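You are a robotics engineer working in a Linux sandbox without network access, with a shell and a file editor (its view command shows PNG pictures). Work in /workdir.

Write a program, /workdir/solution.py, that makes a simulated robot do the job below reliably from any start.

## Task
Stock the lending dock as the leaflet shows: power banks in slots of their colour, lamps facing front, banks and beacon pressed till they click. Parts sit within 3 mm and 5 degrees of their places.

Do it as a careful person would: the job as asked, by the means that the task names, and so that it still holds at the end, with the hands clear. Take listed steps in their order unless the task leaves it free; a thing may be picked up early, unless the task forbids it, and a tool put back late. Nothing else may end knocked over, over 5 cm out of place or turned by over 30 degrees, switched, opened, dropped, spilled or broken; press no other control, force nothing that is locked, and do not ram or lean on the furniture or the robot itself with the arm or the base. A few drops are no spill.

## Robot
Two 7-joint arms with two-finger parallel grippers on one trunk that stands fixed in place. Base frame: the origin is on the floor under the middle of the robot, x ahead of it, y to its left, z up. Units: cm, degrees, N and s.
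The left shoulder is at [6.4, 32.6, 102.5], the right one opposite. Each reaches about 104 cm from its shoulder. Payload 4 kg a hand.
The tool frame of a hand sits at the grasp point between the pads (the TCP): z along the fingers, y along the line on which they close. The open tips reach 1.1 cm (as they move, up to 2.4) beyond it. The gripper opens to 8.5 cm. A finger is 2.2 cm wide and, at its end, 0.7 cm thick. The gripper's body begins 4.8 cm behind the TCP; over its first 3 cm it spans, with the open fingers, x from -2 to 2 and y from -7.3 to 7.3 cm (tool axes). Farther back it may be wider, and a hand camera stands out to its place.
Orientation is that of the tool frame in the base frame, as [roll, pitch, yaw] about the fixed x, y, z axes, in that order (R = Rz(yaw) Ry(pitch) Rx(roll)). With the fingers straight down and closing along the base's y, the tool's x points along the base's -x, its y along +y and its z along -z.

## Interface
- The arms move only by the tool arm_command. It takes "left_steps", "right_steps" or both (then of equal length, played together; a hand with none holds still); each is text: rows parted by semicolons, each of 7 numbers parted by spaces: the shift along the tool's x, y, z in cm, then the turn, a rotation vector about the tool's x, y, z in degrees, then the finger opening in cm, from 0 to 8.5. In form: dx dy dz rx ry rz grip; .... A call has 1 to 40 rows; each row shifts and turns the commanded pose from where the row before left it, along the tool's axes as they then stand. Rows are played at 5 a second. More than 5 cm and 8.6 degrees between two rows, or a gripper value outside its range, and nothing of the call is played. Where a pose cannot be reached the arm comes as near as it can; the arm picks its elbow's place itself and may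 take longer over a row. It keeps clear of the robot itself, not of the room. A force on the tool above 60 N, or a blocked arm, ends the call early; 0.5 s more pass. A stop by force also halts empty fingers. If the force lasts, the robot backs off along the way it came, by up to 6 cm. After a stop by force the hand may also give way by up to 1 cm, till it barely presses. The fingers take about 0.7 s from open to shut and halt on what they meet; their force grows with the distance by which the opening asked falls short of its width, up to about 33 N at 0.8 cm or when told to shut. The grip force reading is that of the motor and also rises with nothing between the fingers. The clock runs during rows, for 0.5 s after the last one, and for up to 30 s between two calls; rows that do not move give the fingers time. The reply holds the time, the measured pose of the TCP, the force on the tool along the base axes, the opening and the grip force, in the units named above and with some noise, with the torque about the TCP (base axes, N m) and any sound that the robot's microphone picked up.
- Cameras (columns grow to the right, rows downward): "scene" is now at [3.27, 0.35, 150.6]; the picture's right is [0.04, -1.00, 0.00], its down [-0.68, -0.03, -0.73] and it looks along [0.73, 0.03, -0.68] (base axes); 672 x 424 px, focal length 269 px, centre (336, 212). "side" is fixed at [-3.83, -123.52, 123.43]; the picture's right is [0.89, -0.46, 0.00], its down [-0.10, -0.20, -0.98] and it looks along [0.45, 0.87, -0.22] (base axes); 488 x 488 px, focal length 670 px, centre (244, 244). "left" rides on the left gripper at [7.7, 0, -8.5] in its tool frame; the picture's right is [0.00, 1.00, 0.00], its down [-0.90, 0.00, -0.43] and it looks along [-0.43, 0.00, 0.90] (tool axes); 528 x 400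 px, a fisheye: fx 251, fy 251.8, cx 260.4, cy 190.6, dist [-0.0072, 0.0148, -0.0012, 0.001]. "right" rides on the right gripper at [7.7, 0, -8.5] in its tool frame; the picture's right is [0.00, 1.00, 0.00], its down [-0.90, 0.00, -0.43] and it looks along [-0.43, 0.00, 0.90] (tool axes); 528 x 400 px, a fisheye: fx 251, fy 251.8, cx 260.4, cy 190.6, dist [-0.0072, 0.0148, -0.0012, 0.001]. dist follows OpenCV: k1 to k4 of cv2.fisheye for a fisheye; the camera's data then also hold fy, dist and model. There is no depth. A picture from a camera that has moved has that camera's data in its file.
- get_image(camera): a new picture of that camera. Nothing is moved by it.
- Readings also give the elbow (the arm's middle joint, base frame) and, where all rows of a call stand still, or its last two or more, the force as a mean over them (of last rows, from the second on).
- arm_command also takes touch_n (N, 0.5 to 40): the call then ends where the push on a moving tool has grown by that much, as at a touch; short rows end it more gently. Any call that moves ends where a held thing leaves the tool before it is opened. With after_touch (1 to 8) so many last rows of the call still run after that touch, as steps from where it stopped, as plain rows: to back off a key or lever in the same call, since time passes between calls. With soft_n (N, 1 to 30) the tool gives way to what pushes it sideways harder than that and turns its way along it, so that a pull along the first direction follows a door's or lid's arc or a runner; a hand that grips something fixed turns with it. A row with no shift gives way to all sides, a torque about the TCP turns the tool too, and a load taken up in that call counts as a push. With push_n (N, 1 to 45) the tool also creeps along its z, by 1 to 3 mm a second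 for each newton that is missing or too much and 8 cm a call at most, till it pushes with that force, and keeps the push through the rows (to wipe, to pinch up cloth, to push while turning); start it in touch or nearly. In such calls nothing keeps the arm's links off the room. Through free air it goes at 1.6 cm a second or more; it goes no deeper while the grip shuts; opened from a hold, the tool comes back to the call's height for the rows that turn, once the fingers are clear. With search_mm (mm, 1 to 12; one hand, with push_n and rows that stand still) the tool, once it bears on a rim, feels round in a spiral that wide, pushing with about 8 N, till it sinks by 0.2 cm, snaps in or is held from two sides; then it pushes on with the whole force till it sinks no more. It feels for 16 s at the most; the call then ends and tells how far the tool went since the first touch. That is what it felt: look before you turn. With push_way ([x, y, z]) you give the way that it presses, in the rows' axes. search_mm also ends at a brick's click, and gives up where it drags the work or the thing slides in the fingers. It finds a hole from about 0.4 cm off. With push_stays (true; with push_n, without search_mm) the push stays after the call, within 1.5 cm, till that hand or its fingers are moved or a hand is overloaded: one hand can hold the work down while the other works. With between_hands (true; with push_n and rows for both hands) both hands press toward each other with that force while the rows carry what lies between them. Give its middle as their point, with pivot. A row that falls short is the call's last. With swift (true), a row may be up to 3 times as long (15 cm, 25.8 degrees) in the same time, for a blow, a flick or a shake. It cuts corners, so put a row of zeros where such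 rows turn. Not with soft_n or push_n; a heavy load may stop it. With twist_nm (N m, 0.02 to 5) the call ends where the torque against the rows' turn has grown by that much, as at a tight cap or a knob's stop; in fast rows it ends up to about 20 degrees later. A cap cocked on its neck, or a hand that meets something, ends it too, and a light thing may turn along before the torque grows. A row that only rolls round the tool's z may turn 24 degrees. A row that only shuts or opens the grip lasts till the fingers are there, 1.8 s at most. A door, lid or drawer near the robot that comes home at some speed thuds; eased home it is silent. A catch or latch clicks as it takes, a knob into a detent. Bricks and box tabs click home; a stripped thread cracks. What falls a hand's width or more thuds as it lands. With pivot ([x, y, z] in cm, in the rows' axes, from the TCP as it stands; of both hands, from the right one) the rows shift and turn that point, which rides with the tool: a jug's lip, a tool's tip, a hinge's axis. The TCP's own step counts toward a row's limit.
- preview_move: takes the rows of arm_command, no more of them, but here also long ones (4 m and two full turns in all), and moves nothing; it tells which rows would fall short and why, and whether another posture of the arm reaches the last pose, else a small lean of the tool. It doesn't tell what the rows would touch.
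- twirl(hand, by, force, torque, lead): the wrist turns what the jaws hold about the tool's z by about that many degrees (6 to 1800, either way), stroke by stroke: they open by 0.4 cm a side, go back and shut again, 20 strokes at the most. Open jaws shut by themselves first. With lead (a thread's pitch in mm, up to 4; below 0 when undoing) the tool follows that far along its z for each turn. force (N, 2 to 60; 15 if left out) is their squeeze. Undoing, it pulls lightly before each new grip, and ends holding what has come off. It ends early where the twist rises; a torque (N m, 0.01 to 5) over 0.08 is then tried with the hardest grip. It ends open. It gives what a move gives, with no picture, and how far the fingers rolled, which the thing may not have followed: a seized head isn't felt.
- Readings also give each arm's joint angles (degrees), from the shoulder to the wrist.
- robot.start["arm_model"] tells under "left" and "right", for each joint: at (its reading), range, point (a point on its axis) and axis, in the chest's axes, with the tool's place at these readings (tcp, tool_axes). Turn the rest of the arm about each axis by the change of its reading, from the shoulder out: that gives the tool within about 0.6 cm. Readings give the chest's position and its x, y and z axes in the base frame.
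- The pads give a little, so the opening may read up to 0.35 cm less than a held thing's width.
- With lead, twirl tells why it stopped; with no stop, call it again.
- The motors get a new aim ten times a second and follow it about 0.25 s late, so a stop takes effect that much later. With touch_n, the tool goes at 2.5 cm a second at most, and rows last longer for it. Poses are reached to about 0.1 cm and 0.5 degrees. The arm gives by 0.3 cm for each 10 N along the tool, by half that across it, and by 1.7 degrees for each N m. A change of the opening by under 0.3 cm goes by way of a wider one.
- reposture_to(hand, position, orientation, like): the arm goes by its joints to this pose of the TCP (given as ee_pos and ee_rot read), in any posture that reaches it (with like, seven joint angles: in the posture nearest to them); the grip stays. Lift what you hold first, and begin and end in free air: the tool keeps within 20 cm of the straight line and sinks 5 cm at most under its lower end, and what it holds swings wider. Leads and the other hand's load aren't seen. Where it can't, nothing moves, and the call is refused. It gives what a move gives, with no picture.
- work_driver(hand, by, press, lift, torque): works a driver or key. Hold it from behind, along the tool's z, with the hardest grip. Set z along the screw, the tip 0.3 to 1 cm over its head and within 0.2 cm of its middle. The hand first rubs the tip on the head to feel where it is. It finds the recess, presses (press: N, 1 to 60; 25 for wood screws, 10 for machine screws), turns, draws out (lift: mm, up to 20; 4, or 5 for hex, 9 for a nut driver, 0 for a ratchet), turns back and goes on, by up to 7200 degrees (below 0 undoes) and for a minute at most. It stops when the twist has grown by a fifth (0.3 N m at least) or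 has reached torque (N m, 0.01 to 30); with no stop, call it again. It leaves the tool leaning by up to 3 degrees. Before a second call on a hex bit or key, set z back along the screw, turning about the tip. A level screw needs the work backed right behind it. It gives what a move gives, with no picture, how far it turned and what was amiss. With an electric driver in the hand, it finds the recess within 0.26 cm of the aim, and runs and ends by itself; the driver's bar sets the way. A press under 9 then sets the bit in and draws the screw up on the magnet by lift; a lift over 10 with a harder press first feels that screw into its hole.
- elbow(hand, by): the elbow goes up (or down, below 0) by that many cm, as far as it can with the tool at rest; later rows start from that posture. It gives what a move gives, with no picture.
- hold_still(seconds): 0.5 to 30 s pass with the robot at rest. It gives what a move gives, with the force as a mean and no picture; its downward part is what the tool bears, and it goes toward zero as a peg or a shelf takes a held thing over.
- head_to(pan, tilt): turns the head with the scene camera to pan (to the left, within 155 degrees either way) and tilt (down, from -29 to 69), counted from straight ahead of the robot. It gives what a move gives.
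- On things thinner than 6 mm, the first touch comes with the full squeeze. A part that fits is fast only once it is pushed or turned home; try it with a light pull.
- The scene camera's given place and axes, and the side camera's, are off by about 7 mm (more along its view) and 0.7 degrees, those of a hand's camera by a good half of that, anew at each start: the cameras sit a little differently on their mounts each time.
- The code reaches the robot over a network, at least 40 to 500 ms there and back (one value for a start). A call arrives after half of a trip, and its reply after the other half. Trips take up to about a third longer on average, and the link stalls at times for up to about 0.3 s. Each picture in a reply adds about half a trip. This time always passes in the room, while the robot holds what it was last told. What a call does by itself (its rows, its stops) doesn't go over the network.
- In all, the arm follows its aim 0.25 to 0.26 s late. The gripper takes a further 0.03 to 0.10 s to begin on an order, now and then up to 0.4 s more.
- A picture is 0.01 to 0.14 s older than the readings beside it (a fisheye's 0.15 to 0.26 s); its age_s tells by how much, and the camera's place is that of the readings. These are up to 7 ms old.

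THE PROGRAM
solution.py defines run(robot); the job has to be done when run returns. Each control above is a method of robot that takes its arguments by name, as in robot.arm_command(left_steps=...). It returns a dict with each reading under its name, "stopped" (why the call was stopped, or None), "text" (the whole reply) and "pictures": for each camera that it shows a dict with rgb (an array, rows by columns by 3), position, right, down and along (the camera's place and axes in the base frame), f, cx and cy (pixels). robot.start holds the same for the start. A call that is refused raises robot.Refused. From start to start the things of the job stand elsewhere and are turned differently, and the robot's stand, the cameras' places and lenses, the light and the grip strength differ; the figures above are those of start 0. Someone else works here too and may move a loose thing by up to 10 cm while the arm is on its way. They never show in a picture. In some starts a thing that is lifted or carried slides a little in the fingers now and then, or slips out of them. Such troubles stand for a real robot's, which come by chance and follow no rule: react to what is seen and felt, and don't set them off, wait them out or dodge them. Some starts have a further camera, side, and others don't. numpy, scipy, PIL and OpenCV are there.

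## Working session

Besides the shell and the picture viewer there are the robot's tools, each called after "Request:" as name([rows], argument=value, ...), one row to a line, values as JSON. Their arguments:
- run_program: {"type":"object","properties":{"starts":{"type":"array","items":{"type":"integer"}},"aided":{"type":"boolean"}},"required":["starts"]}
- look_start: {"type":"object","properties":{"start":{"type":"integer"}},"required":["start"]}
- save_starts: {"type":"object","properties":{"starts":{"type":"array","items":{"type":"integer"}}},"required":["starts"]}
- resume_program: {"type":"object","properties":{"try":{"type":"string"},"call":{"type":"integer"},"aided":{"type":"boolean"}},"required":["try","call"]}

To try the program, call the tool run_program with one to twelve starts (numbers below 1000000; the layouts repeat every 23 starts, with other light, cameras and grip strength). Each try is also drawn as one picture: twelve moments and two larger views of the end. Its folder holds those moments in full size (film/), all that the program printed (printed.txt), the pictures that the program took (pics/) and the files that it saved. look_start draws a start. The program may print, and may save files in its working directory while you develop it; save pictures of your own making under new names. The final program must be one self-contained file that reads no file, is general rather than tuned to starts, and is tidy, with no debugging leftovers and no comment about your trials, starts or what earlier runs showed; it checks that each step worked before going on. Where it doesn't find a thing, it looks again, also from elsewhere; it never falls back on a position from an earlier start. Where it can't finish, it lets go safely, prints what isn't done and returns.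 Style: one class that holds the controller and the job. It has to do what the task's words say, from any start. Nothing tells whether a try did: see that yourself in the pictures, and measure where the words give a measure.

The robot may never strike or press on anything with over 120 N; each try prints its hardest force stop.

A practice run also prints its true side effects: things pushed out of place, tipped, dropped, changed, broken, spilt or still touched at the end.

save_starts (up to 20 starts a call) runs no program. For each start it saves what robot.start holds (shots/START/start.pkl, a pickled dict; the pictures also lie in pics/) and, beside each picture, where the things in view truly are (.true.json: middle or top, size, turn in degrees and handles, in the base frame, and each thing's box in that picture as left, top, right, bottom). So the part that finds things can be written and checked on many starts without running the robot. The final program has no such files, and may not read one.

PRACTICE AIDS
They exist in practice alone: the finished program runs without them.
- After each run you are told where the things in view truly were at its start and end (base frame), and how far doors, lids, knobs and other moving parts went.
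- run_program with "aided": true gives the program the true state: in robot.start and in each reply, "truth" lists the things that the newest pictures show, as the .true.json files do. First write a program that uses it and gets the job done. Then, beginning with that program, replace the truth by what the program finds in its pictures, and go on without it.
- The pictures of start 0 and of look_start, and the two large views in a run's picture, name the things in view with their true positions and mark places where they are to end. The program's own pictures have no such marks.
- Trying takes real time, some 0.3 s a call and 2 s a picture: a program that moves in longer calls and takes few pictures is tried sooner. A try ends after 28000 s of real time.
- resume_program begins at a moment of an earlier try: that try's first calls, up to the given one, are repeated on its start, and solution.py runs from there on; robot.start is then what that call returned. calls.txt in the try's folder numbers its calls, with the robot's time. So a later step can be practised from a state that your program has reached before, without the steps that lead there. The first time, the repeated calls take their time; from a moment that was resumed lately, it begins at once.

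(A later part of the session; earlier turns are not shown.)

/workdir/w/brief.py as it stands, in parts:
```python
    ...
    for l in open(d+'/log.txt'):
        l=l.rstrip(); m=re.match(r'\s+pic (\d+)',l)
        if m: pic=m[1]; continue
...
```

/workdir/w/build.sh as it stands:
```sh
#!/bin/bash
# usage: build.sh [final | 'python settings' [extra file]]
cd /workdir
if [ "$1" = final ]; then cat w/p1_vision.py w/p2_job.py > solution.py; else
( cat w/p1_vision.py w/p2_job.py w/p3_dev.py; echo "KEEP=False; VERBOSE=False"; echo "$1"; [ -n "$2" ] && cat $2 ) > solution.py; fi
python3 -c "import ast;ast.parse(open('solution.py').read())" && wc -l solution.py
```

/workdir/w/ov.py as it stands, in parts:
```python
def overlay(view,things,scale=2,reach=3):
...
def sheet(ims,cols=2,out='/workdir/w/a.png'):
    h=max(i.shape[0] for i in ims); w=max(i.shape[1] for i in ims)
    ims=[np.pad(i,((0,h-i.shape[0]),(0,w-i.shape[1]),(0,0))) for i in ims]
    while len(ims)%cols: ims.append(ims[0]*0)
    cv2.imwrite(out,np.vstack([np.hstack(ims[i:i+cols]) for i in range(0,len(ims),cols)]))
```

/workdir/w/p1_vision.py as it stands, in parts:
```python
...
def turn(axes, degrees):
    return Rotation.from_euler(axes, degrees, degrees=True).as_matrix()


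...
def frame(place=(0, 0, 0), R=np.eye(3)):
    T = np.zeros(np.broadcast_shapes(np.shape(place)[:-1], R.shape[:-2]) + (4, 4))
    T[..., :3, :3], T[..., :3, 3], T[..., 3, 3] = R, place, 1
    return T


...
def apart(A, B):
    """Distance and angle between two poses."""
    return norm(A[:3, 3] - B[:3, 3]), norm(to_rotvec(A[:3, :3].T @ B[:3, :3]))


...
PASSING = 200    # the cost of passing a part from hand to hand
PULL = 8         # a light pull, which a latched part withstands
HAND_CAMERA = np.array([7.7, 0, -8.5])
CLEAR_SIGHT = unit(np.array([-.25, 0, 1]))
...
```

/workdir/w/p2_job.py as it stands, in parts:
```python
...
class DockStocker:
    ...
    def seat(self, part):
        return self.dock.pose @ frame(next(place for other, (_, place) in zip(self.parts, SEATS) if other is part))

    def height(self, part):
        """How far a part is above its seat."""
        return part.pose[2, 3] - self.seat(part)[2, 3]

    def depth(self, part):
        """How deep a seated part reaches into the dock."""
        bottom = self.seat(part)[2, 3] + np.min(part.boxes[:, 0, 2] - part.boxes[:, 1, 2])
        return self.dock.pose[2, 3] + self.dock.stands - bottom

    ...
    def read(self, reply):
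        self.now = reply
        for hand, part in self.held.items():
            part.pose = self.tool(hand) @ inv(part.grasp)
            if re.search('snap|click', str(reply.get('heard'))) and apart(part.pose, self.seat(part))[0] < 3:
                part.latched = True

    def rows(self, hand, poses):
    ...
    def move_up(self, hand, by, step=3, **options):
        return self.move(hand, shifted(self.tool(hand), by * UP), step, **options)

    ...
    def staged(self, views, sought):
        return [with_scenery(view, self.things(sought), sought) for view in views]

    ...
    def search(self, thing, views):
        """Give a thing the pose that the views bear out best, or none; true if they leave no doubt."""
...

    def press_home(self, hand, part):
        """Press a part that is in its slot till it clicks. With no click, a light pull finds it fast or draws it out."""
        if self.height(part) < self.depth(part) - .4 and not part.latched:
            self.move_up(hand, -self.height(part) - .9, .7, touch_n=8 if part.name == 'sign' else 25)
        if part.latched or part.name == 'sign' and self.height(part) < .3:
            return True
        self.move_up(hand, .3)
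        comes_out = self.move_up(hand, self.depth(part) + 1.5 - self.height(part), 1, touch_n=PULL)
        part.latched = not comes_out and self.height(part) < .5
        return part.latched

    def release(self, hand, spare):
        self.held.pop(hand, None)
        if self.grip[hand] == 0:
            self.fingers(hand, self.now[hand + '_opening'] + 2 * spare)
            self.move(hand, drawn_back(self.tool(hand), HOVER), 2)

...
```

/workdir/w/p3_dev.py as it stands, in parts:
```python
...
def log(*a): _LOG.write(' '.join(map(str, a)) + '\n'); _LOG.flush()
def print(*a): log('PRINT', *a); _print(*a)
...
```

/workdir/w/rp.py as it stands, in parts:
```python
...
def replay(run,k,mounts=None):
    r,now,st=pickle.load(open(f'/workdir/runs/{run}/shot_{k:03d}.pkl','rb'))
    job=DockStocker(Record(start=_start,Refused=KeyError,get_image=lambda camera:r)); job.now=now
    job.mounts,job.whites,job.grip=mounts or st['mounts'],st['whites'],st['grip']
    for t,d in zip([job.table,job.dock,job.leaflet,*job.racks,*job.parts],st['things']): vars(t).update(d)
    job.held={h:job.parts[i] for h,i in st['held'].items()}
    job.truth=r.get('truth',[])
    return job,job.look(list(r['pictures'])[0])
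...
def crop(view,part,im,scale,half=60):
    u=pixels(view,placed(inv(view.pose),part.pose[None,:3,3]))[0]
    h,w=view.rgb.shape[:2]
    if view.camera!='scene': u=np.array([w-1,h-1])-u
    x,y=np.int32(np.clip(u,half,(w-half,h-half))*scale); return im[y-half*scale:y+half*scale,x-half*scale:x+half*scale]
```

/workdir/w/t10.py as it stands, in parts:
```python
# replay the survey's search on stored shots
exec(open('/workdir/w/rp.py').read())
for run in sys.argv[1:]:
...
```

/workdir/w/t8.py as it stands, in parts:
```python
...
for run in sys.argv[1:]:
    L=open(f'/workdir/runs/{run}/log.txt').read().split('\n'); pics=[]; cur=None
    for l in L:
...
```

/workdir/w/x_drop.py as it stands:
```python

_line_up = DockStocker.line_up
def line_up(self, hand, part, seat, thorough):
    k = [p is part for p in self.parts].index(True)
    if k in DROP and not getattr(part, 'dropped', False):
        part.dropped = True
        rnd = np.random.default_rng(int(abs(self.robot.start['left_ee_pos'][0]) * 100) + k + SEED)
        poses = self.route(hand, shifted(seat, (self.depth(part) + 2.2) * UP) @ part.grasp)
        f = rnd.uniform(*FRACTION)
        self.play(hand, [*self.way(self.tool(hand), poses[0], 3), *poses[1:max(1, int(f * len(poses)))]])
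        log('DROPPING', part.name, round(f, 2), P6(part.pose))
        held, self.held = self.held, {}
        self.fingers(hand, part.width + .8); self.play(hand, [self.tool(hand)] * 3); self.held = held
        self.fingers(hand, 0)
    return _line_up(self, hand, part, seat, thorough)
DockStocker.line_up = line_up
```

```bash
cd /workdir; for s in 0 5; do sed -n '/survey(/,$p' runs/017_start$s/log.txt | grep -v "pic \|plan_pick\|line_up\|measure_hold\|survey" | sed "s/the force on the tool changed by as much as was asked; the/touch/" | cut -c1-170 | head -40; echo; done
```

```text
 117.9 confirm(0.0s) red True 0.91 [18.  4. -2. -2.] err [-0.04  0.04 -0.08] yaw -0.4 tilt 0.0/0
   ! 70 143.5 right ['heard: snap'] [65.7, 4.99, 84.83] [-8.8, -4.0, 13.2] 5.98
 143.5 insert(0.0s) True click True off [-0.14 -0.    0.14] F [-8.8, -4.0, 13.2]
   ! 72 145.9 right ['stopped in row 3 (right hand): touch '] [65.7, 4.99, 84.83] [-3.8, 0.3, -0.7] 5.98
PULL red 5 False from 0.14 10.3 to 0.14 [-3.8, 0.3, -0.7] None
   ! 75 149.4 right ['heard: pop'] [65.8, 5.0, 88.03] [-3.3, -0.1, -0.1] 5.98
PULL red 8 True from 0.14 -1.9 to 3.34 [-3.3, -0.1, -0.1] pop
   ! 76 152.1 right ['heard: snap'] [65.72, 4.97, 84.82] [-9.1, -3.7, 12.6] 5.98
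PRESS AGAIN True 0.13
 165.3 confirm(0.0s) red True 0.86 [26.  7. -2. -3.] err [-0.12 -0.09 -0.05] yaw 0.1 tilt 0.0/0
   ! 90 174.9 left ['stopped in row 4 (left hand): touch c'] [65.57, 4.99, 84.76] [1.9, -0.5, -3.4] 5.98
 177.9 confirm(0.0s) red True 0.9 [30.  9. -2. -3.] err [-0.09 -0.01 -0.17] yaw 0.1 tilt 0.0/0
UNHEARD LATCH True
 187.6 confirm(0.0s) beacon True 0.95 [ 2.  2. -2. -2.] err [-0.02  0.02 -0.02] yaw 0.4 tilt 0.0/0
   ! 119 213.9 right ['stopped in row 4 (right hand): touch '] [70.82, -4.49, 84.41] [2.2, -1.4, -2.9] 2.41
   ! 120 221.5 right ['the right tool went since the first touch: [0.22, -0.04, -0.25]', 'heard: snap', 'stopped in row 2 (right hand): it sank and bears again, or is hel
 221.5 insert(0.0s) True click True off [ 0.29 -0.06  1.05] F [1.6, -1.1, -0.5]
   ! 122 224.2 right ['heard: pop'] [70.97, -4.56, 87.48] [0.4, 0.7, -0.1] 2.41
PULL beacon 5 True from 1.05 -4.1 to 4.36 [0.4, 0.7, -0.1] pop
PRESS AGAIN False 2.83
 234.4 confirm(0.0s) beacon True 0.95 [ 2.  2. -2. -2.] err [-0.18 -0.02 -0.27] yaw -0.2 tilt 0.0/0
   ! 135 240.2 right ['heard: snap'] [70.88, -4.52, 83.9] [-6.8, -2.1, 11.0] 2.51
 243.4 confirm(0.0s) beacon True 0.9 [ 2.  2. -2. -2.] err [-0.1   0.06 -0.09] yaw -0.0 tilt 0.0/0
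UNHEARD LATCH True
END 248.3 cpu 65.556941231

 117.1 confirm(0.0s) red True 0.92 [23.  5. -2. -2.] err [-0.06  0.05 -0.1 ] yaw -0.6 tilt 0.0/0
   ! 70 142.1 right ['heard: snap'] [60.63, -10.02, 84.67] [-5.6, -3.5, 13.4] 6.01
 142.1 insert(0.0s) True click True off [-0.09 -0.01  0.02] F [-5.6, -3.5, 13.4]
   ! 72 144.3 right ['stopped in row 3 (right hand): touch '] [60.63, -10.02, 84.66] [-1.3, -1.3, -2.6] 6.01
PULL red 5 False from 0.02 8.9 to 0.01 [-1.3, -1.3, -2.6] None
   ! 75 147.8 right ['heard: pop'] [60.68, -10.01, 87.91] [-0.6, 0.3, -0.4] 6.01
PULL red 8 True from 0.01 -6.8 to 3.26 [-0.6, 0.3, -0.4] pop
   ! 76 150.4 right ['heard: snap'] [60.63, -10.02, 84.67] [-7.6, -4.1, 12.6] 6.01
PRESS AGAIN True 0.02
 155.2 confirm(0.0s) red True 0.84 [28.  3. -2. -4.] err [-0.02 -0.08 -0.09] yaw -0.0 tilt 0.0/0
   ! 87 163.5 right ['stopped in row 4 (right hand): touch '] [60.63, -10.01, 84.71] [1.1, 3.9, 0.3] 6.0
 166.3 confirm(0.0s) red True 0.71 [31.  5. -2. -4.] err [-0.01 -0.05 -0.07] yaw -0.3 tilt 0.0/0
UNHEARD LATCH True
 173.1 unwind(0.0s) right [-14.7, 9.7, -0.5, 97.0, 0.0, 73.6, -75.9]
 178.7 confirm(0.0s) beacon True 0.92 [ 2.  2. -2. -2.] err [ 0.03 -0.05 -0.08] yaw -1.0 tilt 0.0/0
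   ! 115 205.1 right ['heard: snap'] [66.31, -19.5, 84.12] [-4.3, -1.2, 13.3] 2.41
 205.1 insert(0.0s) True click True off [0.03 0.02 0.03] F [-4.3, -1.2, 13.3]
   ! 117 207.2 right ['stopped in row 3 (right hand): touch '] [66.32, -19.5, 84.12] [-0.1, 0.8, -1.0] 2.41
PULL beacon 5 False from 0.03 8.6 to 0.03 [-0.1, 0.8, -1.0] None
   ! 120 210.7 right ['heard: pop'] [66.29, -19.46, 87.39] [-0.2, -0.1, 0.0] 2.41
PULL beacon 8 True from 0.03 -5.8 to 3.3 [-0.2, -0.1, 0.0] pop
PRESS AGAIN False 2.82
 244.2 unwind(0.0s) left [-30.7, 10.8, -19.8, 96.4, 3.9, 73.7, 99.8]
 245.0 confirm(0.0s) beacon True 0.9 [ 2.  2. -2. -2.] err [-0.13 -0.01 -0.19] yaw -5.7 tilt 0.0/0
   ! 135 250.7 right ['heard: snap'] [66.18, -19.51, 83.92] [-4.7, -2.4, 12.7] 2.51
 254.1 confirm(0.0s) beacon True 0.97 [ 2.  2. -2. -2.] err [-0.02 -0.02 -0.02] yaw -6.1 tilt 0.0/0
UNHEARD LATCH True
END 258.9 cpu 55.871481474
```

```bash
cd /workdir/w; grep "measure_hold" ../runs/017_start0/log.txt | cut -c1-170; python3 - <<'E'
def sub(path, a, b, n=1):
    s=open(path).read(); assert s.count(a)==n,(a,s.count(a)); open(path,'w').write(s.replace(a,b))
def between(path, a, b, new):
    s=open(path).read(); i=s.index(a); j=s.index(b,i); open(path,'w').write(s[:i]+new+s[j:])
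J='p2_job.py'; P='p1_vision.py'
sub(P,"PULL = 8         # a light pull, which a latched part withstands\n","")
between(J,"    def press_home(","    def release(",'''    def press_home(self, hand, part):
        """Press a part that is in its slot till it clicks, the sign till it stands; failing that, draw it out."""
        if self.height(part) < self.depth(part) - .4 and not part.latched:
            self.move_up(hand, -self.height(part) - 1.8, .7, touch_n=7 if part.name == 'sign' else 16)
        if part.latched or part.name == 'sign' and self.height(part) < .35:
            return True
        self.move_up(hand, self.depth(part) + 1.5 - self.height(part), 1, touch_n=20)
        return False

''')
sub(J,'''            if re.search('snap|click', str(reply.get('heard'))) and apart(part.pose, self.seat(part))[0] < 3:
                part.latched = True
''','''            for sound in re.findall('snap|click|pop', str(reply.get('heard'))):
                part.latched = sound != 'pop' and apart(part.pose, self.seat(part))[0] < 3
''')
E
./build.sh "KEEP=True; VERBOSE=False; DROP=range(8); SEED=1; FRACTION=(0,1)" w/x_drop.py
```

```text
 132.1 measure_hold(0.1s) 1 views slid 0.08 share 0.95 G [ 0.13 -0.    4.02] [26.  7. -2. -3.] err [-0.04  0.02 -0.08] yaw 0.1 tilt 0.1/0
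 206.9 measure_hold(0.6s) 2 views slid 0.88 share 0.78 G [-0.48 -0.01  0.92] [ 2.  2. -2. -2.] err [ 0.37 -0.01  0.8 ] yaw 0.9 tilt 4.0/2
1268 solution.py
```

Request:
run_program(starts=[1,4,7,13,17,19], aided=true)

```text
start 1: the program ran to its end; ended at 1489 s after 629 calls; force stops 0; side effects: none; picture: runs/018_start1/film.png
truly, at the start (base frame, cm): dock sign middle [64.6, 16.1, 80.3], turned -108.0 degrees; red power bank middle [57.7, -36.4, 80.2], turned -96.0 degrees; teal power bank middle [59.0, 17.9, 80.2], turned -108.0 degrees; yellow power bank middle [48.1, 21.4, 80.2], turned 72.0 degrees; yellow power bank middle [63.3, -37.0, 80.2], turned -96.0 degrees; red power bank middle [53.5, 19.7, 80.2], turned -108.0 degrees; teal power bank middle [52.0, -35.8, 80.2], turned 84.0 degrees; ready beacon middle [46.1, -35.2, 78.5], turned -96.0 degrees; returns rack middle [54.8, -36.1, 75.6], turned -96.0 degrees; lending dock middle [60.5, -10.0, 77.5], turned -90.0 degrees; returns rack middle [56.2, 18.8, 75.6], turned -108.0 degrees
truly, at the end (base frame, cm): dock sign middle [62.4, 9.1, 76.6], turned -95.0 degrees; red power bank middle [60.7, -10.0, 80.8], turned -90.0 degrees; teal power bank middle [55.3, -10.0, 80.8], turned -90.0 degrees; yellow power bank middle [60.7, -2.0, 80.8], turned -90.0 degrees; yellow power bank middle [55.3, -18.0, 80.8], turned -90.0 degrees; red power bank middle [55.3, -2.0, 80.8], turned -90.0 degrees; teal power bank middle [60.7, -18.0, 80.8], turned -90.0 degrees; ready beacon middle [66.3, -19.5, 82.3], turned 10.0 degrees; returns rack middle [54.8, -36.1, 75.6], turned -96.0 degrees; returns rack middle [56.2, 18.8, 75.6], turned -108.0 degrees
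teal: it is not in the fingers
red: it is not in the fingers
yellow: it is not in the fingers
yellow: it is not in the fingers
teal: it is not in the fingers
red: it is not in the fingers
beacon: it is not in the fingers
sign: it is not in the fingers
sign: the fingers met something on the way to it
sign: the fingers did not get it
sign: the fingers did not get it
sign: the fingers did not get it
Not in the dock: sign

start 4: the program ran to its end; ended at 1172 s after 599 calls; force stops 0; side effects: dock bank1 was dropped, not set down; dock bank5 was dropped, not set down; dock bank0 was dropped, not set down; picture: runs/018_start4/film.png
truly, at the start (base frame, cm): dock sign middle [65.4, 36.2, 80.3], turned -112.0 degrees; red power bank middle [62.7, -15.2, 80.2], turned -89.0 degrees; teal power bank middle [59.9, 38.4, 80.2], turned -112.0 degrees; yellow power bank middle [49.4, 42.7, 80.2], turned 68.0 degrees; yellow power bank middle [68.3, -15.1, 80.2], turned -89.0 degrees; red power bank middle [54.7, 40.6, 80.2], turned -112.0 degrees; teal power bank middle [57.0, -15.3, 80.2], turned 91.0 degrees; ready beacon middle [51.0, -15.3, 78.5], turned -89.0 degrees; returns rack middle [57.3, 39.5, 75.6], turned -112.0 degrees; lending dock middle [55.5, 10.0, 77.5], turned -90.0 degrees; returns rack middle [59.8, -15.2, 75.6], turned -89.0 degrees
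truly, at the end (base frame, cm): dock sign middle [61.5, 11.9, 84.2], turned -90.0 degrees; red power bank middle [55.7, 10.0, 80.8], turned -90.0 degrees; teal power bank middle [50.3, 10.0, 80.8], turned -89.0 degrees; yellow power bank middle [55.7, 18.0, 80.8], turned -90.0 degrees; yellow power bank middle [50.3, 2.0, 80.8], turned -90.0 degrees; red power bank middle [50.3, 18.0, 80.8], turned -90.0 degrees; teal power bank middle [55.7, 2.0, 80.8], turned -90.0 degrees; ready beacon middle [61.3, 0.5, 82.3], turned -136.0 degrees; returns rack middle [57.3, 39.5, 75.6], turned -112.0 degrees; returns rack middle [59.8, -15.2, 75.6], turned -89.0 degrees; lending dock middle [55.5, 10.0, 77.5], turned -90.0 degrees
teal: it is not in the fingers
red: it is not in the fingers
yellow: it is not in the fingers
yellow: it is not in the fingers
teal: it is not in the fingers
red: it is not in the fingers
beacon: it is not in the fingers
sign: it is not in the fingers
The dock is stocked.

start 7: the program ran to its end; ended at 1498 s after 619 calls; force stops 0; side effects: none; picture: runs/018_start7/film.png
truly, at the start (base frame, cm): dock sign middle [69.9, 32.2, 80.3], turned -71.0 degrees; red power bank middle [59.9, -25.1, 80.2], turned -105.0 degrees; teal power bank middle [64.3, 30.3, 80.2], turned -71.0 degrees; yellow power bank middle [53.5, 26.6, 80.2], turned 109.0 degrees; yellow power bank middle [65.3, -26.5, 80.2], turned -105.0 degrees; red power bank middle [58.9, 28.5, 80.2], turned -71.0 degrees; teal power bank middle [54.4, -23.6, 80.2], turned 75.0 degrees; ready beacon middle [48.6, -22.1, 78.5], turned -105.0 degrees; returns rack middle [57.1, -24.3, 75.6], turned -105.0 degrees; returns rack middle [61.6, 29.4,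 75.6], turned -71.0 degrees; lending dock middle [60.5, 0.0, 77.5], turned -90.0 degrees
truly, at the end (base frame, cm): dock sign middle [66.5, 1.9, 84.2], turned -90.0 degrees; red power bank middle [60.7, 0.0, 80.8], turned -90.0 degrees; teal power bank middle [55.3, -0.1, 80.8], turned -91.0 degrees; yellow power bank middle [60.7, 8.0, 80.8], turned -90.0 degrees; yellow power bank middle [55.3, -8.0, 80.8], turned -90.0 degrees; red power bank middle [55.3, 8.0, 80.8], turned -90.0 degrees; teal power bank middle [60.7, -8.0, 80.8], turned -90.0 degrees; ready beacon middle [57.4, -17.7, 75.3], turned 91.0 degrees; returns rack middle [57.1, -24.3, 75.6], turned -105.0 degrees; returns rack middle [61.6, 29.4, 75.6], turned -71.0 degrees
teal: it is not in the fingers
red: it is not in the fingers
yellow: it is not in the fingers
yellow: it is not in the fingers
teal: it is not in the fingers
red: it is not in the fingers
beacon: it is not in the fingers
beacon: no hand can get hold of it
beacon: the fingers met something on the way to it
beacon: no hand can get hold of it
beacon: no hand can get hold of it
sign: it is not in the fingers
Not in the dock: beacon

start 13: the program ran to its end; ended at 1348 s after 585 calls; force stops 0; side effects: dock bank1 was dropped, not set down; dock bank0 was dropped, not set down; dock bank5 was dropped, not set down; dock bank3 was dropped, not set down; dock bank4 was dropped, not set down; picture: runs/018_start13/film.png
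truly, at the start (base frame, cm): dock sign middle [60.7, 28.3, 80.3], turned -91.0 degrees; red power bank middle [54.6, -23.0, 80.2], turned -78.0 degrees; teal power bank middle [54.8, 28.5, 80.2], turned -91.0 degrees; yellow power bank middle [43.4, 28.8, 80.2], turned 89.0 degrees; yellow power bank middle [60.1, -21.8, 80.2], turned -78.0 degrees; red power bank middle [49.1, 28.6, 80.2], turned -91.0 degrees; teal power bank middle [49.0, -24.1, 80.2], turned 102.0 degrees; ready beacon middle [43.1, -25.4, 78.5], turned -78.0 degrees; returns rack middle [51.9, 28.5, 75.6], turned -91.0 degrees; returns rack middle [51.8, -23.6, 75.6], turned -78.0 degrees; lending dock middle [55.5, 0.0, 77.5], turned -90.0 degrees
truly, at the end (base frame, cm): dock sign middle [61.5, 2.0, 84.2], turned -90.0 degrees; red power bank middle [55.7, 0.0, 80.8], turned -90.0 degrees; teal power bank middle [50.3, 0.0, 80.8], turned -90.0 degrees; yellow power bank middle [55.7, 8.0, 80.8], turned -90.0 degrees; yellow power bank middle [50.3, -8.0, 80.8], turned -90.0 degrees; red power bank middle [50.3, 8.0, 80.8], turned -90.0 degrees; teal power bank middle [55.7, -8.0, 80.8], turned -90.0 degrees; ready beacon middle [61.3, -9.5, 82.3], turned -99.0 degrees; returns rack middle [51.9, 28.5, 75.6], turned -91.0 degrees; returns rack middle [51.8, -23.6, 75.6], turned -78.0 degrees
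teal: it is not where it was
teal: it is not in the fingers
red: it is not in the fingers
yellow: it is not in the fingers
yellow: it is not in the fingers
teal: it is not in the fingers
red: it is not in the fingers
beacon: it is not in the fingers
sign: it is not in the fingers
The dock is stocked.

start 17: the program ran to its end; ended at 2180 s after 1037 calls; force stops 0; side effects: dock bank2 was dropped, not set down; dock bank1 was dropped, not set down; dock sign was dropped, not set down; picture: runs/018_start17/film.png
truly, at the start (base frame, cm): dock sign middle [60.0, 34.2, 80.3], turned -88.0 degrees; red power bank middle [71.2, -16.7, 80.2], turned -96.0 degrees; teal power bank middle [54.1, 34.0, 80.2], turned -88.0 degrees; yellow power bank middle [42.7, 33.6, 80.2], turned 92.0 degrees; yellow power bank middle [76.8, -17.3, 80.2], turned -96.0 degrees; red power bank middle [48.4, 33.8, 80.2], turned -88.0 degrees; teal power bank middle [65.6, -16.1, 80.2], turned 84.0 degrees; ready beacon middle [59.6, -15.5, 78.5], turned -96.0 degrees; returns rack middle [51.2, 33.9, 75.6], turned -88.0 degrees; returns rack middle [68.4, -16.4, 75.6], turned -96.0 degrees; lending dock middle [60.5, 10.0, 77.5], turned -90.0 degrees
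truly, at the end (base frame, cm): dock sign middle [66.5, 12.0, 84.2], turned -90.0 degrees; red power bank middle [60.7, 10.0, 80.8], turned -90.0 degrees; teal power bank middle [55.3, 10.0, 80.8], turned -90.0 degrees; yellow power bank middle [60.7, 18.0, 80.8], turned -90.0 degrees; yellow power bank middle [55.3, 2.0, 80.8], turned -90.0 degrees; red power bank middle [55.3, 18.0, 80.8], turned -90.0 degrees; teal power bank middle [60.7, 2.0, 80.8], turned -90.0 degrees; ready beacon middle [34.6, -5.8, 76.7], turned -10.0 degrees; returns rack middle [51.3, 33.9, 75.6], turned -88.0 degrees
teal: it is not in the fingers
red: it is not in the fingers
yellow: it is not in the fingers
yellow: it is not in the fingers
yellow: row 1 steps farther than a row can; nothing moved
teal: it is not in the fingers
red: it is not in the fingers
beacon: it is not in the fingers
beacon: it does not go into its seat
beacon: it is not to be seen
beacon: it is not to be seen
beacon: it is not to be seen
sign: it is not in the fingers
sign: the fingers did not get it
Not in the dock: beacon

start 19: the program ran to its end; ended at 2326 s after 953 calls; force stops 0; side effects: dock bank0 was dropped, not set down; dock bank5 was dropped, not set down; dock bank2 was dropped, not set down; dock bank1 was dropped, not set down; dock bank4 was dropped, not set down; picture: runs/018_start19/film.png
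truly, at the start (base frame, cm): dock sign middle [77.0, 30.9, 80.3], turned -106.0 degrees; red power bank middle [63.6, -18.8, 80.2], turned -81.0 degrees; teal power bank middle [71.3, 32.5, 80.2], turned -106.0 degrees; yellow power bank middle [60.4, 35.6, 80.2], turned 74.0 degrees; yellow power bank middle [69.1, -17.9, 80.2], turned -81.0 degrees; red power bank middle [65.8, 34.0, 80.2], turned -106.0 degrees; teal power bank middle [57.9, -19.7, 80.2], turned 99.0 degrees; ready beacon middle [52.0, -20.6, 78.5], turned -81.0 degrees; returns rack middle [60.7, -19.2, 75.6], turned -81.0 degrees; lending dock middle [60.5, 5.0, 77.5], turned -90.0 degrees; returns rack middle [68.5, 33.3, 75.6], turned -106.0 degrees
truly, at the end (base frame, cm): dock sign middle [66.5, 6.9, 84.2], turned -90.0 degrees; red power bank middle [60.7, 5.0, 80.8], turned -90.0 degrees; teal power bank middle [61.5, 24.8, 74.8], turned -78.0 degrees; yellow power bank middle [60.7, 13.0, 80.8], turned -90.0 degrees; yellow power bank middle [55.3, -3.0, 80.8], turned -90.0 degrees; red power bank middle [55.3, 13.0, 80.8], turned -91.0 degrees; teal power bank middle [60.7, -3.0, 80.8], turned -90.0 degrees; ready beacon middle [32.9, -10.6, 75.3], turned -9.0 degrees; returns rack middle [68.6, 33.4, 75.6], turned -107.0 degrees; returns rack middle [60.7, -19.2, 75.6], turned -81.0 degrees
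teal: it is not in the fingers
red: it is not in the fingers
yellow: it is not in the fingers
yellow: it is not in the fingers
teal: it is not in the fingers
teal: no hand can get hold of it
teal: no hand can get hold of it
teal: no hand can get hold of it
teal: no hand can get hold of it
red: it is not in the fingers
beacon: it is not in the fingers
beacon: the hands find no way to pass it
beacon: it does not go into its seat
beacon: it is not to be seen
beacon: it is not in the fingers
sign: it is not in the fingers
sign: it is not in the fingers
Not in the dock: teal, beacon
```

```bash
cd /workdir; cat > w/seg.sh <<'E'
#!/bin/bash
# seg.sh RUN 'from pattern' [nth] [lines]
awk -v p="$2" -v n=${3:-1} '$0~p{c++} c>=n' /workdir/runs/$1/log.txt | grep -v "line_up\|unwind" | sed -e "s/the force on the tool changed by as much as was asked; the/touch/" -e 's/\[ *2\. *2\. *-2\. *-2\.\]//' -e 's/  */ /g' | awk '/^ pic/{printf "[%s%s]",$2,substr($5,1,1); next}{print}' | cut -c1-${5:-185} | head -${4:-30}
E
chmod +x w/seg.sh; w/seg.sh 018_start17 "DROPPING beacon" 1 44
```

```text
DROPPING beacon 0.39 [ 60.49 -13.51 93.18 0. 0.1 -5.6 ]
 ! 505 1024.8 right ['heard: thud, thud'] [60.47, -13.48, 94.98] [0.7, 0.0, 0.3] 3.28
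PRINT beacon: it is not in the fingers
[80s]1041.3 search(1.0s) beacon [ 52.44 -17.5 73.85 12.7 54.83 -23.97] [ 1. 1. -1. -1.] err [ 1.14 -0.6 -2.85] yaw -96.1 tilt 55.8/180 [-1.0/0.0 0.65/0.33]
[81r][82r][83r]1072.6 search(4.1s) beacon [ 51.25 -17.15 72.12 -7.12 0.16 -6.28] err [-0.05 -0.25 -4.58] yaw -76.3 tilt 7.1/180 [-0.99/0.0 0.62/0.72]
1072.6 search(4.0s) beacon [ 51.25 -17.15 72.12 -7.12 0.16 -6.28] err [-0.05 -0.25 -4.58] yaw -76.3 tilt 7.1/180 [-0.99/0.0 0.62/0.72]
1072.6 plan_pick(32.1s) beacon right at [ 0. -0.25 4.25] z [ 0. 0.09 -1. ] cam [ 0. -1. -0.09] w 2.5
[84r]1105.6 confirm(0.0s) beacon False 0.38 err [-0.05 -0.25 -4.58] yaw -76.3 tilt 7.1/180
[85r][86l][87r]1135.9 measure_hold(1.0s) 2 views slid 1.59 share 0.11 G [ 0. -0.25 4.25] err [-0.01 0.37 -4.59] yaw -76.1 tilt 0.1/173
1145.2 insert(0.0s) False click False off [-0.01 0. 2.98] F [0.1, 0.4, 0.3]
[88r][89l][90r]1151.2 measure_hold(1.2s) 2 views slid 1.60 share 0.09 G [ 0. -0.25 4.25] err [ 0.06 0.42 -4.58] yaw -76.2 tilt 0.2/173
1160.7 insert(0.0s) False click False off [0.04 0. 2.8 ] F [-0.4, -0.4, 0.0]
[91r][92l][93r]1167.0 measure_hold(1.0s) 2 views slid 1.58 share 0.13 G [ 0. -0.25 4.25] err [ 0.05 0.38 -4.53] yaw -76.7 tilt 0.1/173
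1179.0 insert(0.0s) False click False off [0.06 0.06 2.84] F [-0.1, -0.7, 0.0]
[94r][95l][96r]1185.3 measure_hold(0.8s) 2 views slid 1.59 share 0.16 G [ 0. -0.25 4.25] err [-0.04 0.41 -4.57] yaw -76.9 tilt 0.1/173
1198.3 insert(0.0s) False click False off [ 0.02 -0.08 2.88] F [-0.6, 0.3, 0.3]
[97r][98l][99r]1204.5 measure_hold(0.9s) 2 views slid 1.54 share 0.15 G [ 0. -0.25 4.25] err [-0.03 0.39 -4.53] yaw -77.2 tilt 0.2/173
1214.5 insert(0.0s) False click False off [ 0.06 -0.11 2.83] F [0.4, 0.2, -0.6]
PRINT beacon: it does not go into its seat
[100s]1247.4 search(0.9s) beacon None [-1.0/0.0 0.0/0.0]
[101r][102r][103r]1282.4 search(3.8s) beacon None [-1.0/0.0 0.0/0.0]
1282.4 search(3.5s) beacon None [-1.0/0.0 0.0/0.0]
[104l][105l][106l]1321.1 search(2.9s) beacon None [-0.94/0.0 0.23/0.7]
1321.1 search(3.4s) beacon None [-0.94/0.0 0.23/0.7]
[107r][108r][109r]1358.0 search(2.4s) beacon [ 34.34 -5.75 75.37 -46.8 6.27 158.47] err [-0.26 0.05 -1.33] yaw 84.7 tilt 32.9/180 [-0.97/0.0 0.43/0.55]
1358.0 search(2.4s) beacon [ 34.34 -5.75 75.37 -46.8 6.27 158.47] err [-0.26 0.05 -1.33] yaw 84.7 tilt 32.9/180 [-0.97/0.0 0.43/0.55]
[110r][111r][112r]1392.8 search(3.9s) beacon None [-0.98/0.0 0.0/0.0]
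1392.8 search(4.2s) beacon None [-0.98/0.0 0.0/0.0]
[113l][114l][115l]1428.9 search(2.6s) beacon [ 34.64 -6.31 75.19 17.39 16.29 -92.55] err [ 0.04 -0.51 -1.51] yaw -173.7 tilt 21.3/180 [-1.0/0.0 0.34/0.58]
1428.9 search(2.5s) beacon [ 34.64 -6.31 75.19 17.39 16.29 -92.55] err [ 0.04 -0.51 -1.51] yaw -173.7 tilt 21.3/180 [-1.0/0.0 0.34/0.58]
[116r][117r][118r]1467.3 search(2.6s) beacon None [-0.95/0.0 0.0/0.0]
1467.3 search(2.6s) beacon None [-0.95/0.0 0.0/0.0]
[119r][120r][121r]1503.4 search(4.2s) beacon None [-0.99/0.0 0.0/0.0]
1503.4 search(4.3s) beacon None [-0.99/0.0 0.0/0.0]
PRINT beacon: it is not to be seen
[122s]1503.4 search(0.9s) beacon [ 34.48 -4.62 72.09 53.02 46.88 -85.98] [ 1. 1. -1. -1.] err [-0.12 1.18 -4.61] yaw -177.0 tilt 63.3/180 [-1.0/0.0 0.35/0.07]
[123r][124r][125r]1546.3 search(4.3s) beacon [ 61.54 15.77 81.46 -24.43 46.92 51.21] err [26.94 21.57 4.76] yaw -25.0 tilt 51.0/180 [-0.94/0.0 0.96/0.0]
1546.3 search(4.3s) beacon [ 61.54 15.77 81.46 -24.43 46.92 51.21] err [26.94 21.57 4.76] yaw -25.0 tilt 51.0/180 [-0.94/0.0 0.96/0.0]
[126l][127l][128l]1583.5 search(3.8s) beacon [ 34.27 -6.05 75.14 31.89 5.62 -157.12] err [-0.33 -0.25 -1.56] yaw 120.0 tilt 22.9/180 [-0.97/0.0 0.39/0.69]
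1583.5 search(3.6s) beacon [ 34.27 -6.05 75.14 31.89 5.62 -157.12] err [-0.33 -0.25 -1.56] yaw 120.0 tilt 22.9/180 [-0.97/0.0 0.39/0.69]
[129r][130r][131r]1622.2 search(3.6s) beacon None [-0.96/0.0 0.0/0.0]
1622.2 search(3.8s) beacon None [-0.96/0.0 0.0/0.0]
[132l][133l][134l]1658.4 search(3.0s) beacon [ 34.11 -6.48 75.55 35.41 13.38 -134.81] err [-0.49 -0.68 -1.15] yaw 141.4 tilt 29.4/180 [-0.94/0.0 0.26/0.61]
1658.4 search(2.9s) beacon [ 34.11 -6.48 75.55 35.41 13.38 -134.81] err [-0.49 -0.68 -1.15] yaw 141.4 tilt 29.4/180 [-0.94/0.0 0.26/0.61]
```

```bash
cd /workdir; w/seg.sh 018_start1 "DROPPING sign" 1 18; echo; grep -B7 -A1 "steps farther" runs/018_start17/log.txt | cut -c1-200 | head -12
```

```text
DROPPING sign 0.46 [ 65.23 8.13 92.14 0.33 0.24 -11.73]
 ! 484 1122.0 left ['heard: thud'] [65.76, 10.55, 96.05] [-0.2, 0.4, -0.9] 1.43
PRINT sign: it is not in the fingers
[78s]1137.2 search(1.1s) sign [ 52.63 8.4 89.52 -6.49 3.4 -24.35] err [-10.77 -0.6 12.82] yaw -21.3 tilt 7.3/95 [-0.91/0.0 0.86/0.56]
[79l][80l][81l]1173.0 search(4.5s) sign [63.51 8.88 76.63 19.33 85.56 13.83] [ 0. 0. -0. -0.] err [ 0.11 -0.12 -0.07] yaw -0.1 tilt 87.4/95 [-0.88/0.0 0.87/0.9]
[82l][83l][84l]1209.8 search(4.5s) sign [63.54 8.9 76.59 19.09 84.35 13.12] [ 0. 0. -0. -0.] err [ 0.14 -0.1 -0.11] yaw -0.1 tilt 86.2/95 [-0.92/0.0 0.85/0.82]
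1209.8 plan_pick(9.0s) sign left at [-0.94 4.94 1.15] z [ 0.94 -0.34 0. ] cam [0.34 0.94 0. ] w 7.7
[85l]1232.0 confirm(0.1s) sign True 0.58 [ 0. 0. -0. -0.] err [ 0.02 -0.12 -0.14] yaw -0.1 tilt 86.0/95
 ! 529 1236.6 left ['stopped in row 4 (left hand): touch c'] [64.85, 13.11, 79.83] [-0.5, -0.2, 1.3] 8.47
PRINT sign: the fingers met something on the way to it
[86s]1245.7 search(1.1s) sign [ 57.19 8.79 84.17 -1.93 8.16 -20.98] err [-6.21 -0.21 7.47] yaw -18.8 tilt 8.3/95 [-0.91/0.0 0.88/0.7]
[87l][88l][89l]1280.4 search(4.2s) sign [63.58 8.93 76.62 17.95 85.23 14.3 ] [ 0. 0. -0. -0.] err [ 0.18 -0.07 -0.08] yaw 0.3 tilt 86.8/95 [-0.89/0.0 0.86/0.88]
1280.4 plan_pick(9.2s) sign left at [-0.94 4.94 1.15] z [ 0.94 -0.34 0. ] cam [0.34 0.94 0. ] w 7.7
[90l]1302.4 confirm(0.1s) sign True 0.56 [ 0. 0. -0. -0.] err [ 0.11 -0.12 -0.15] yaw 0.0 tilt 86.4/95
 ! 553 1307.3 left ['stopped in row 4 (left hand): touch c'] [64.72, 13.3, 79.42] [0.6, 0.2, 1.7] 8.47
PRINT sign: the fingers did not get it
[91s]1321.3 search(1.0s) sign [ 53.39 8.45 88.56 -5.47 4.24 -23.67] err [-9.91 -0.55 11.86] yaw -19.5 tilt 6.9/94 [-0.91/0.0 0.86/0.59]
[92l][93l][94l]1355.9 search(4.0s) sign [63.44 8.87 76.64 19.88 85.63 13.44] [ 0. 0. -0. -0.] err [ 0.14 -0.13 -0.06] yaw 0.3 tilt 87.6/94 [-0.91/0.0 0.87/0.91]

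   pic 46 call 275 left
 574.0 measure_hold(1.4s) 2 views slid 0.36 share 0.48 G [-0.37 -0.11  5.96] [ 30.  -8.   0. -13.] err [ 0.27  0.07 -0.2 ] yaw -8.0 tilt 1.0/1
 574.0 line_up(3.2s) dock [60.6  10.04 77.51  0.   -0.   -0.04]
   ! 280 580.8 left ['stopped in row 5 (left hand): the force on the tool changed by as much as was asked; the c'] [55.05, 1.96, 92.15] [0.0, -0.4, -0.1] 6.16
   ! 281 597.9 left ['the left tool went since the first touch: [0.57, -0.1, -0.13]'] [55.61, 1.85, 92.02] [0.5, 2.9, 7.0] 6.16
 599.3 insert(0.1s) False click False off [ 0.45 -0.25  6.66] F [1.0, -0.4, -1.7]
   pic 47 call 286 left
   REFUSED arm_command row 1 steps farther than a row can; nothing moved
PRINT yellow: row 1 steps farther than a row can; nothing moved
   ! 293 616.4 left ['stopped in row 8 (left hand): the force on the tool changed by as much as was asked; the c'] [34.76, -10.03, 85.16] [0.5, 0.2, 1.1] 6.16
```

```bash
cd /workdir/w; cat > t6.py <<'E'
exec(open('/workdir/w/rp.py').read())
ims=[]
for run,k,p in (('018_start1',85,7),('018_start1',80,7),('018_start17',82,6),('018_start17',108,6)):
    job,v=replay(run,k); part=job.parts[p]
    if part.pose is None or p==6: part.pose=frame([t for t in job.truth if 'beacon' in t['name']][0]['centre'],turn('x',180))
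    ims.append(crop(v,part,overlay(job.staged([v],part)[0],[part] if k==85 else [],1),1,150))
import subprocess
for run,name,p in (('018_start7','beacon',6),('018_start19','teal',4)):
    L=open(f'/workdir/runs/{run}/log.txt').read(); k=int(re.findall(r'pic (\d+)',L[:L.index(name+': no hand')])[-1]); print(run,k)
    for kk in (k-2,k):
        job,v=replay(run,kk); part=job.parts[p]; part.pose=part.pose if part.pose is not None else job.seat(part); ims.append(crop(v,part,overlay(v,[],1),1,150))
sheet(ims,4)
E
python3 t6.py; ./seg.sh 018_start19 "DROPPING beacon" 1 22 160
```

```text
018_start7 78
018_start19 61
DROPPING beacon 0.74 [61.75 -9.26 92.32 -0.2 -0.2 2.4 ]
 ! 520 1267.0 right ['heard: thud'] [61.72, -9.27, 94.19] [0.8, -0.4, 0.5] 3.28
PRINT beacon: it is not in the fingers
[87s]1278.3 search(0.4s) beacon [61.39 -8.79 78.95 -0. -0. 8.3 ] err [-3.21 0.61 3.65] yaw -167.7 tilt 0.0/92 [0.52/1.0]
[88r][89r][90r]1315.4 search(3.4s) beacon [64.56 -9.34 75.08 4.35 86.48 -4.62] [ 0. 0. -0. -0.] err [-0.04 0.06 -0.22] yaw 178.2 tilt 86.6/92 [-1.0/0.0 0.76/0.6
1315.4 search(2.8s) beacon [64.56 -9.34 75.08 4.35 86.48 -4.62] [ 0. 0. -0. -0.] err [-0.04 0.06 -0.22] yaw 178.2 tilt 86.6/92 [-1.0/0.0 0.76/0.62]
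1315.4 plan_pick(15.8s) beacon right at [-2.13 -1.23 0. ] z [0.87 0.5 0. ] cam [ 0.5 -0.87 0. ] w 5.4
[91r]1345.1 confirm(0.0s) beacon True 0.69 [ 0. 0. -0. -0.] err [ 0.01 0.09 -0.23] yaw 178.1 tilt 86.8/92
PRINT beacon: the hands find no way to pass it
 ! 555 1381.8 right ['stopped in row 8 (right hand): touch '] [42.51, -27.0, 77.27] [-0.2, -1.1, 1.0] 5.39
[92s]1388.4 search(0.3s) beacon [ 42.44 -25.1 76.67 -0. 0. 8.3 ] err [-0.26 0.8 1.47] yaw -167.7 tilt 0.0/92 [0.52/0.85]
[93r][94r][95r]1427.7 search(3.3s) beacon [ 42.7 -25.9 75.18 -124.63 3.2 126.91] [ 0. 0. -0. -0.] err [-0. 0. -0.02] yaw 1.1 tilt 89.0/92 [-0.85/0.0 0.68/0.84]
1427.7 plan_pick(10.1s) beacon right at [-1.76 0. 1.4 ] z [1. 0. 0.] cam [-0. 0. 1.] w 2.5
[96r]1454.5 confirm(0.0s) beacon False 0.21 [ 0. 0. -0. -0.] err [-0. 0. -0.02] yaw 1.1 tilt 89.0/92
[97r][98l][99r]1491.9 measure_hold(1.1s) 2 views slid 1.10 share 0.56 G [-1.85 -0.03 2.52] [ 0. 0. -0. -0.] err [ 0.02 0.06 -1.55] yaw 27.0 tilt 0.5/177
 ! 605 1505.6 right ['stopped in row 5 (right hand): touch '] [66.31, -6.34, 84.6] [-0.3, 0.7, 1.0] 2.56
1507.9 insert(0.0s) False click False off [-0.11 -0.08 2.88] F [0.7, -0.7, 0.2]
[100r][101l][102r]1518.2 measure_hold(1.1s) 2 views slid 0.05 share 0.67 G [-1.81 -0.03 2.54] [ 0. 0. -0. -0.] err [-0.03 0.04 -1.64] yaw 27.0 tilt 0.1/179
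 ! 621 1528.2 right ['stopped in row 6 (right hand): touch '] [66.37, -6.33, 84.6] [-0.5, 1.4, 0.6] 2.56
1530.5 insert(0.0s) False click False off [ 0.14 -0.21 2.73] F [0.2, -1.0, -0.1]
[103r][104l][105r]1540.8 measure_hold(0.9s) 2 views slid 0.04 share 0.66 G [-1.79 -0.05 2.57] [ 0. 0. -0. -0.] err [-0.06 0.12 -1.63] yaw 27.7 tilt 0.4/179
 ! 641 1554.8 right ['stopped in row 6 (right hand): touch '] [66.35, -6.17, 84.59] [-1.0, 0.3, 0.8] 2.56
```

View /workdir/w/a.png

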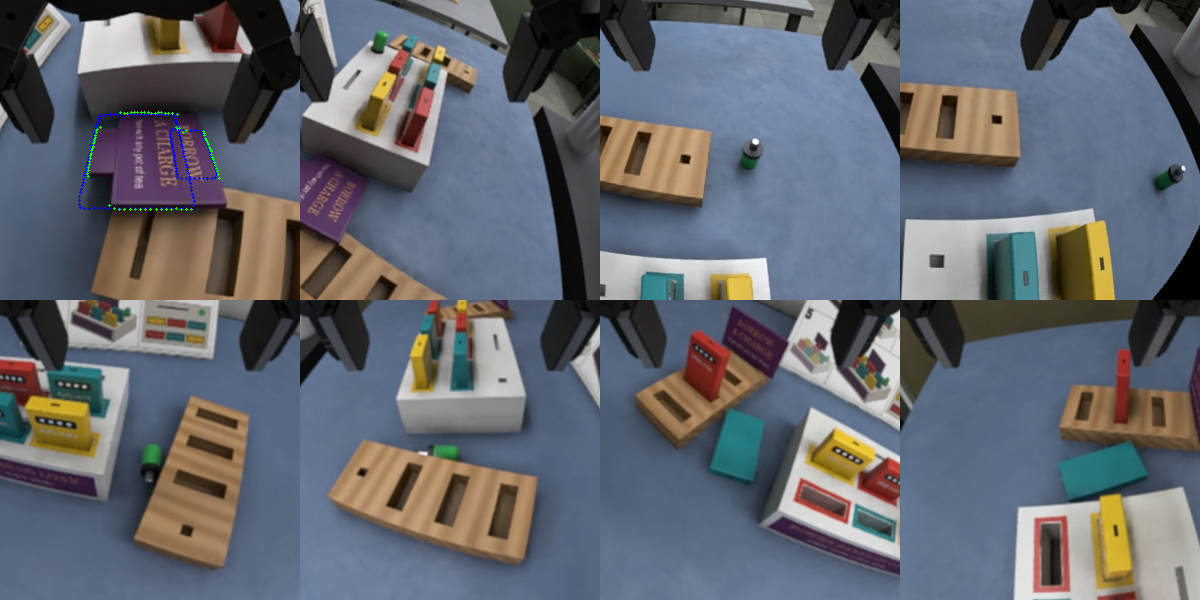

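```bash
cd /workdir/w; cat > t6.py <<'E'
exec(open('/workdir/w/rp.py').read())
ims=[]; job0=replay('018_start19',96)[0]; part=job0.parts[6]
for k in (93,94,95,96):
    job,v=replay('018_start19',k); ims.append(crop(v,part,overlay(job0.staged([v],part)[0],[part],4),4,35))
for k in (93,94,95,96):
    job,v=replay('018_start19',k); im=np.dstack([v.colours['black'],v.colours['green'],v.colours['white']])[::-1,::-1]
    ims.append(crop(v,part,cv2.resize(im,None,fx=4,fy=4),4,35))
for k in (81,82,83,84):
    job,v=replay('018_start17',k); q=Record(pose=frame([t for t in job.truth if 'beacon' in t['name']][0]['centre'],turn('x',180)),patches=part.patches)
    ims.append(crop(v,q,overlay(v,[q],4),4,35))
sheet(ims,4)
E
python3 t6.py
```

```text
(no output)
```

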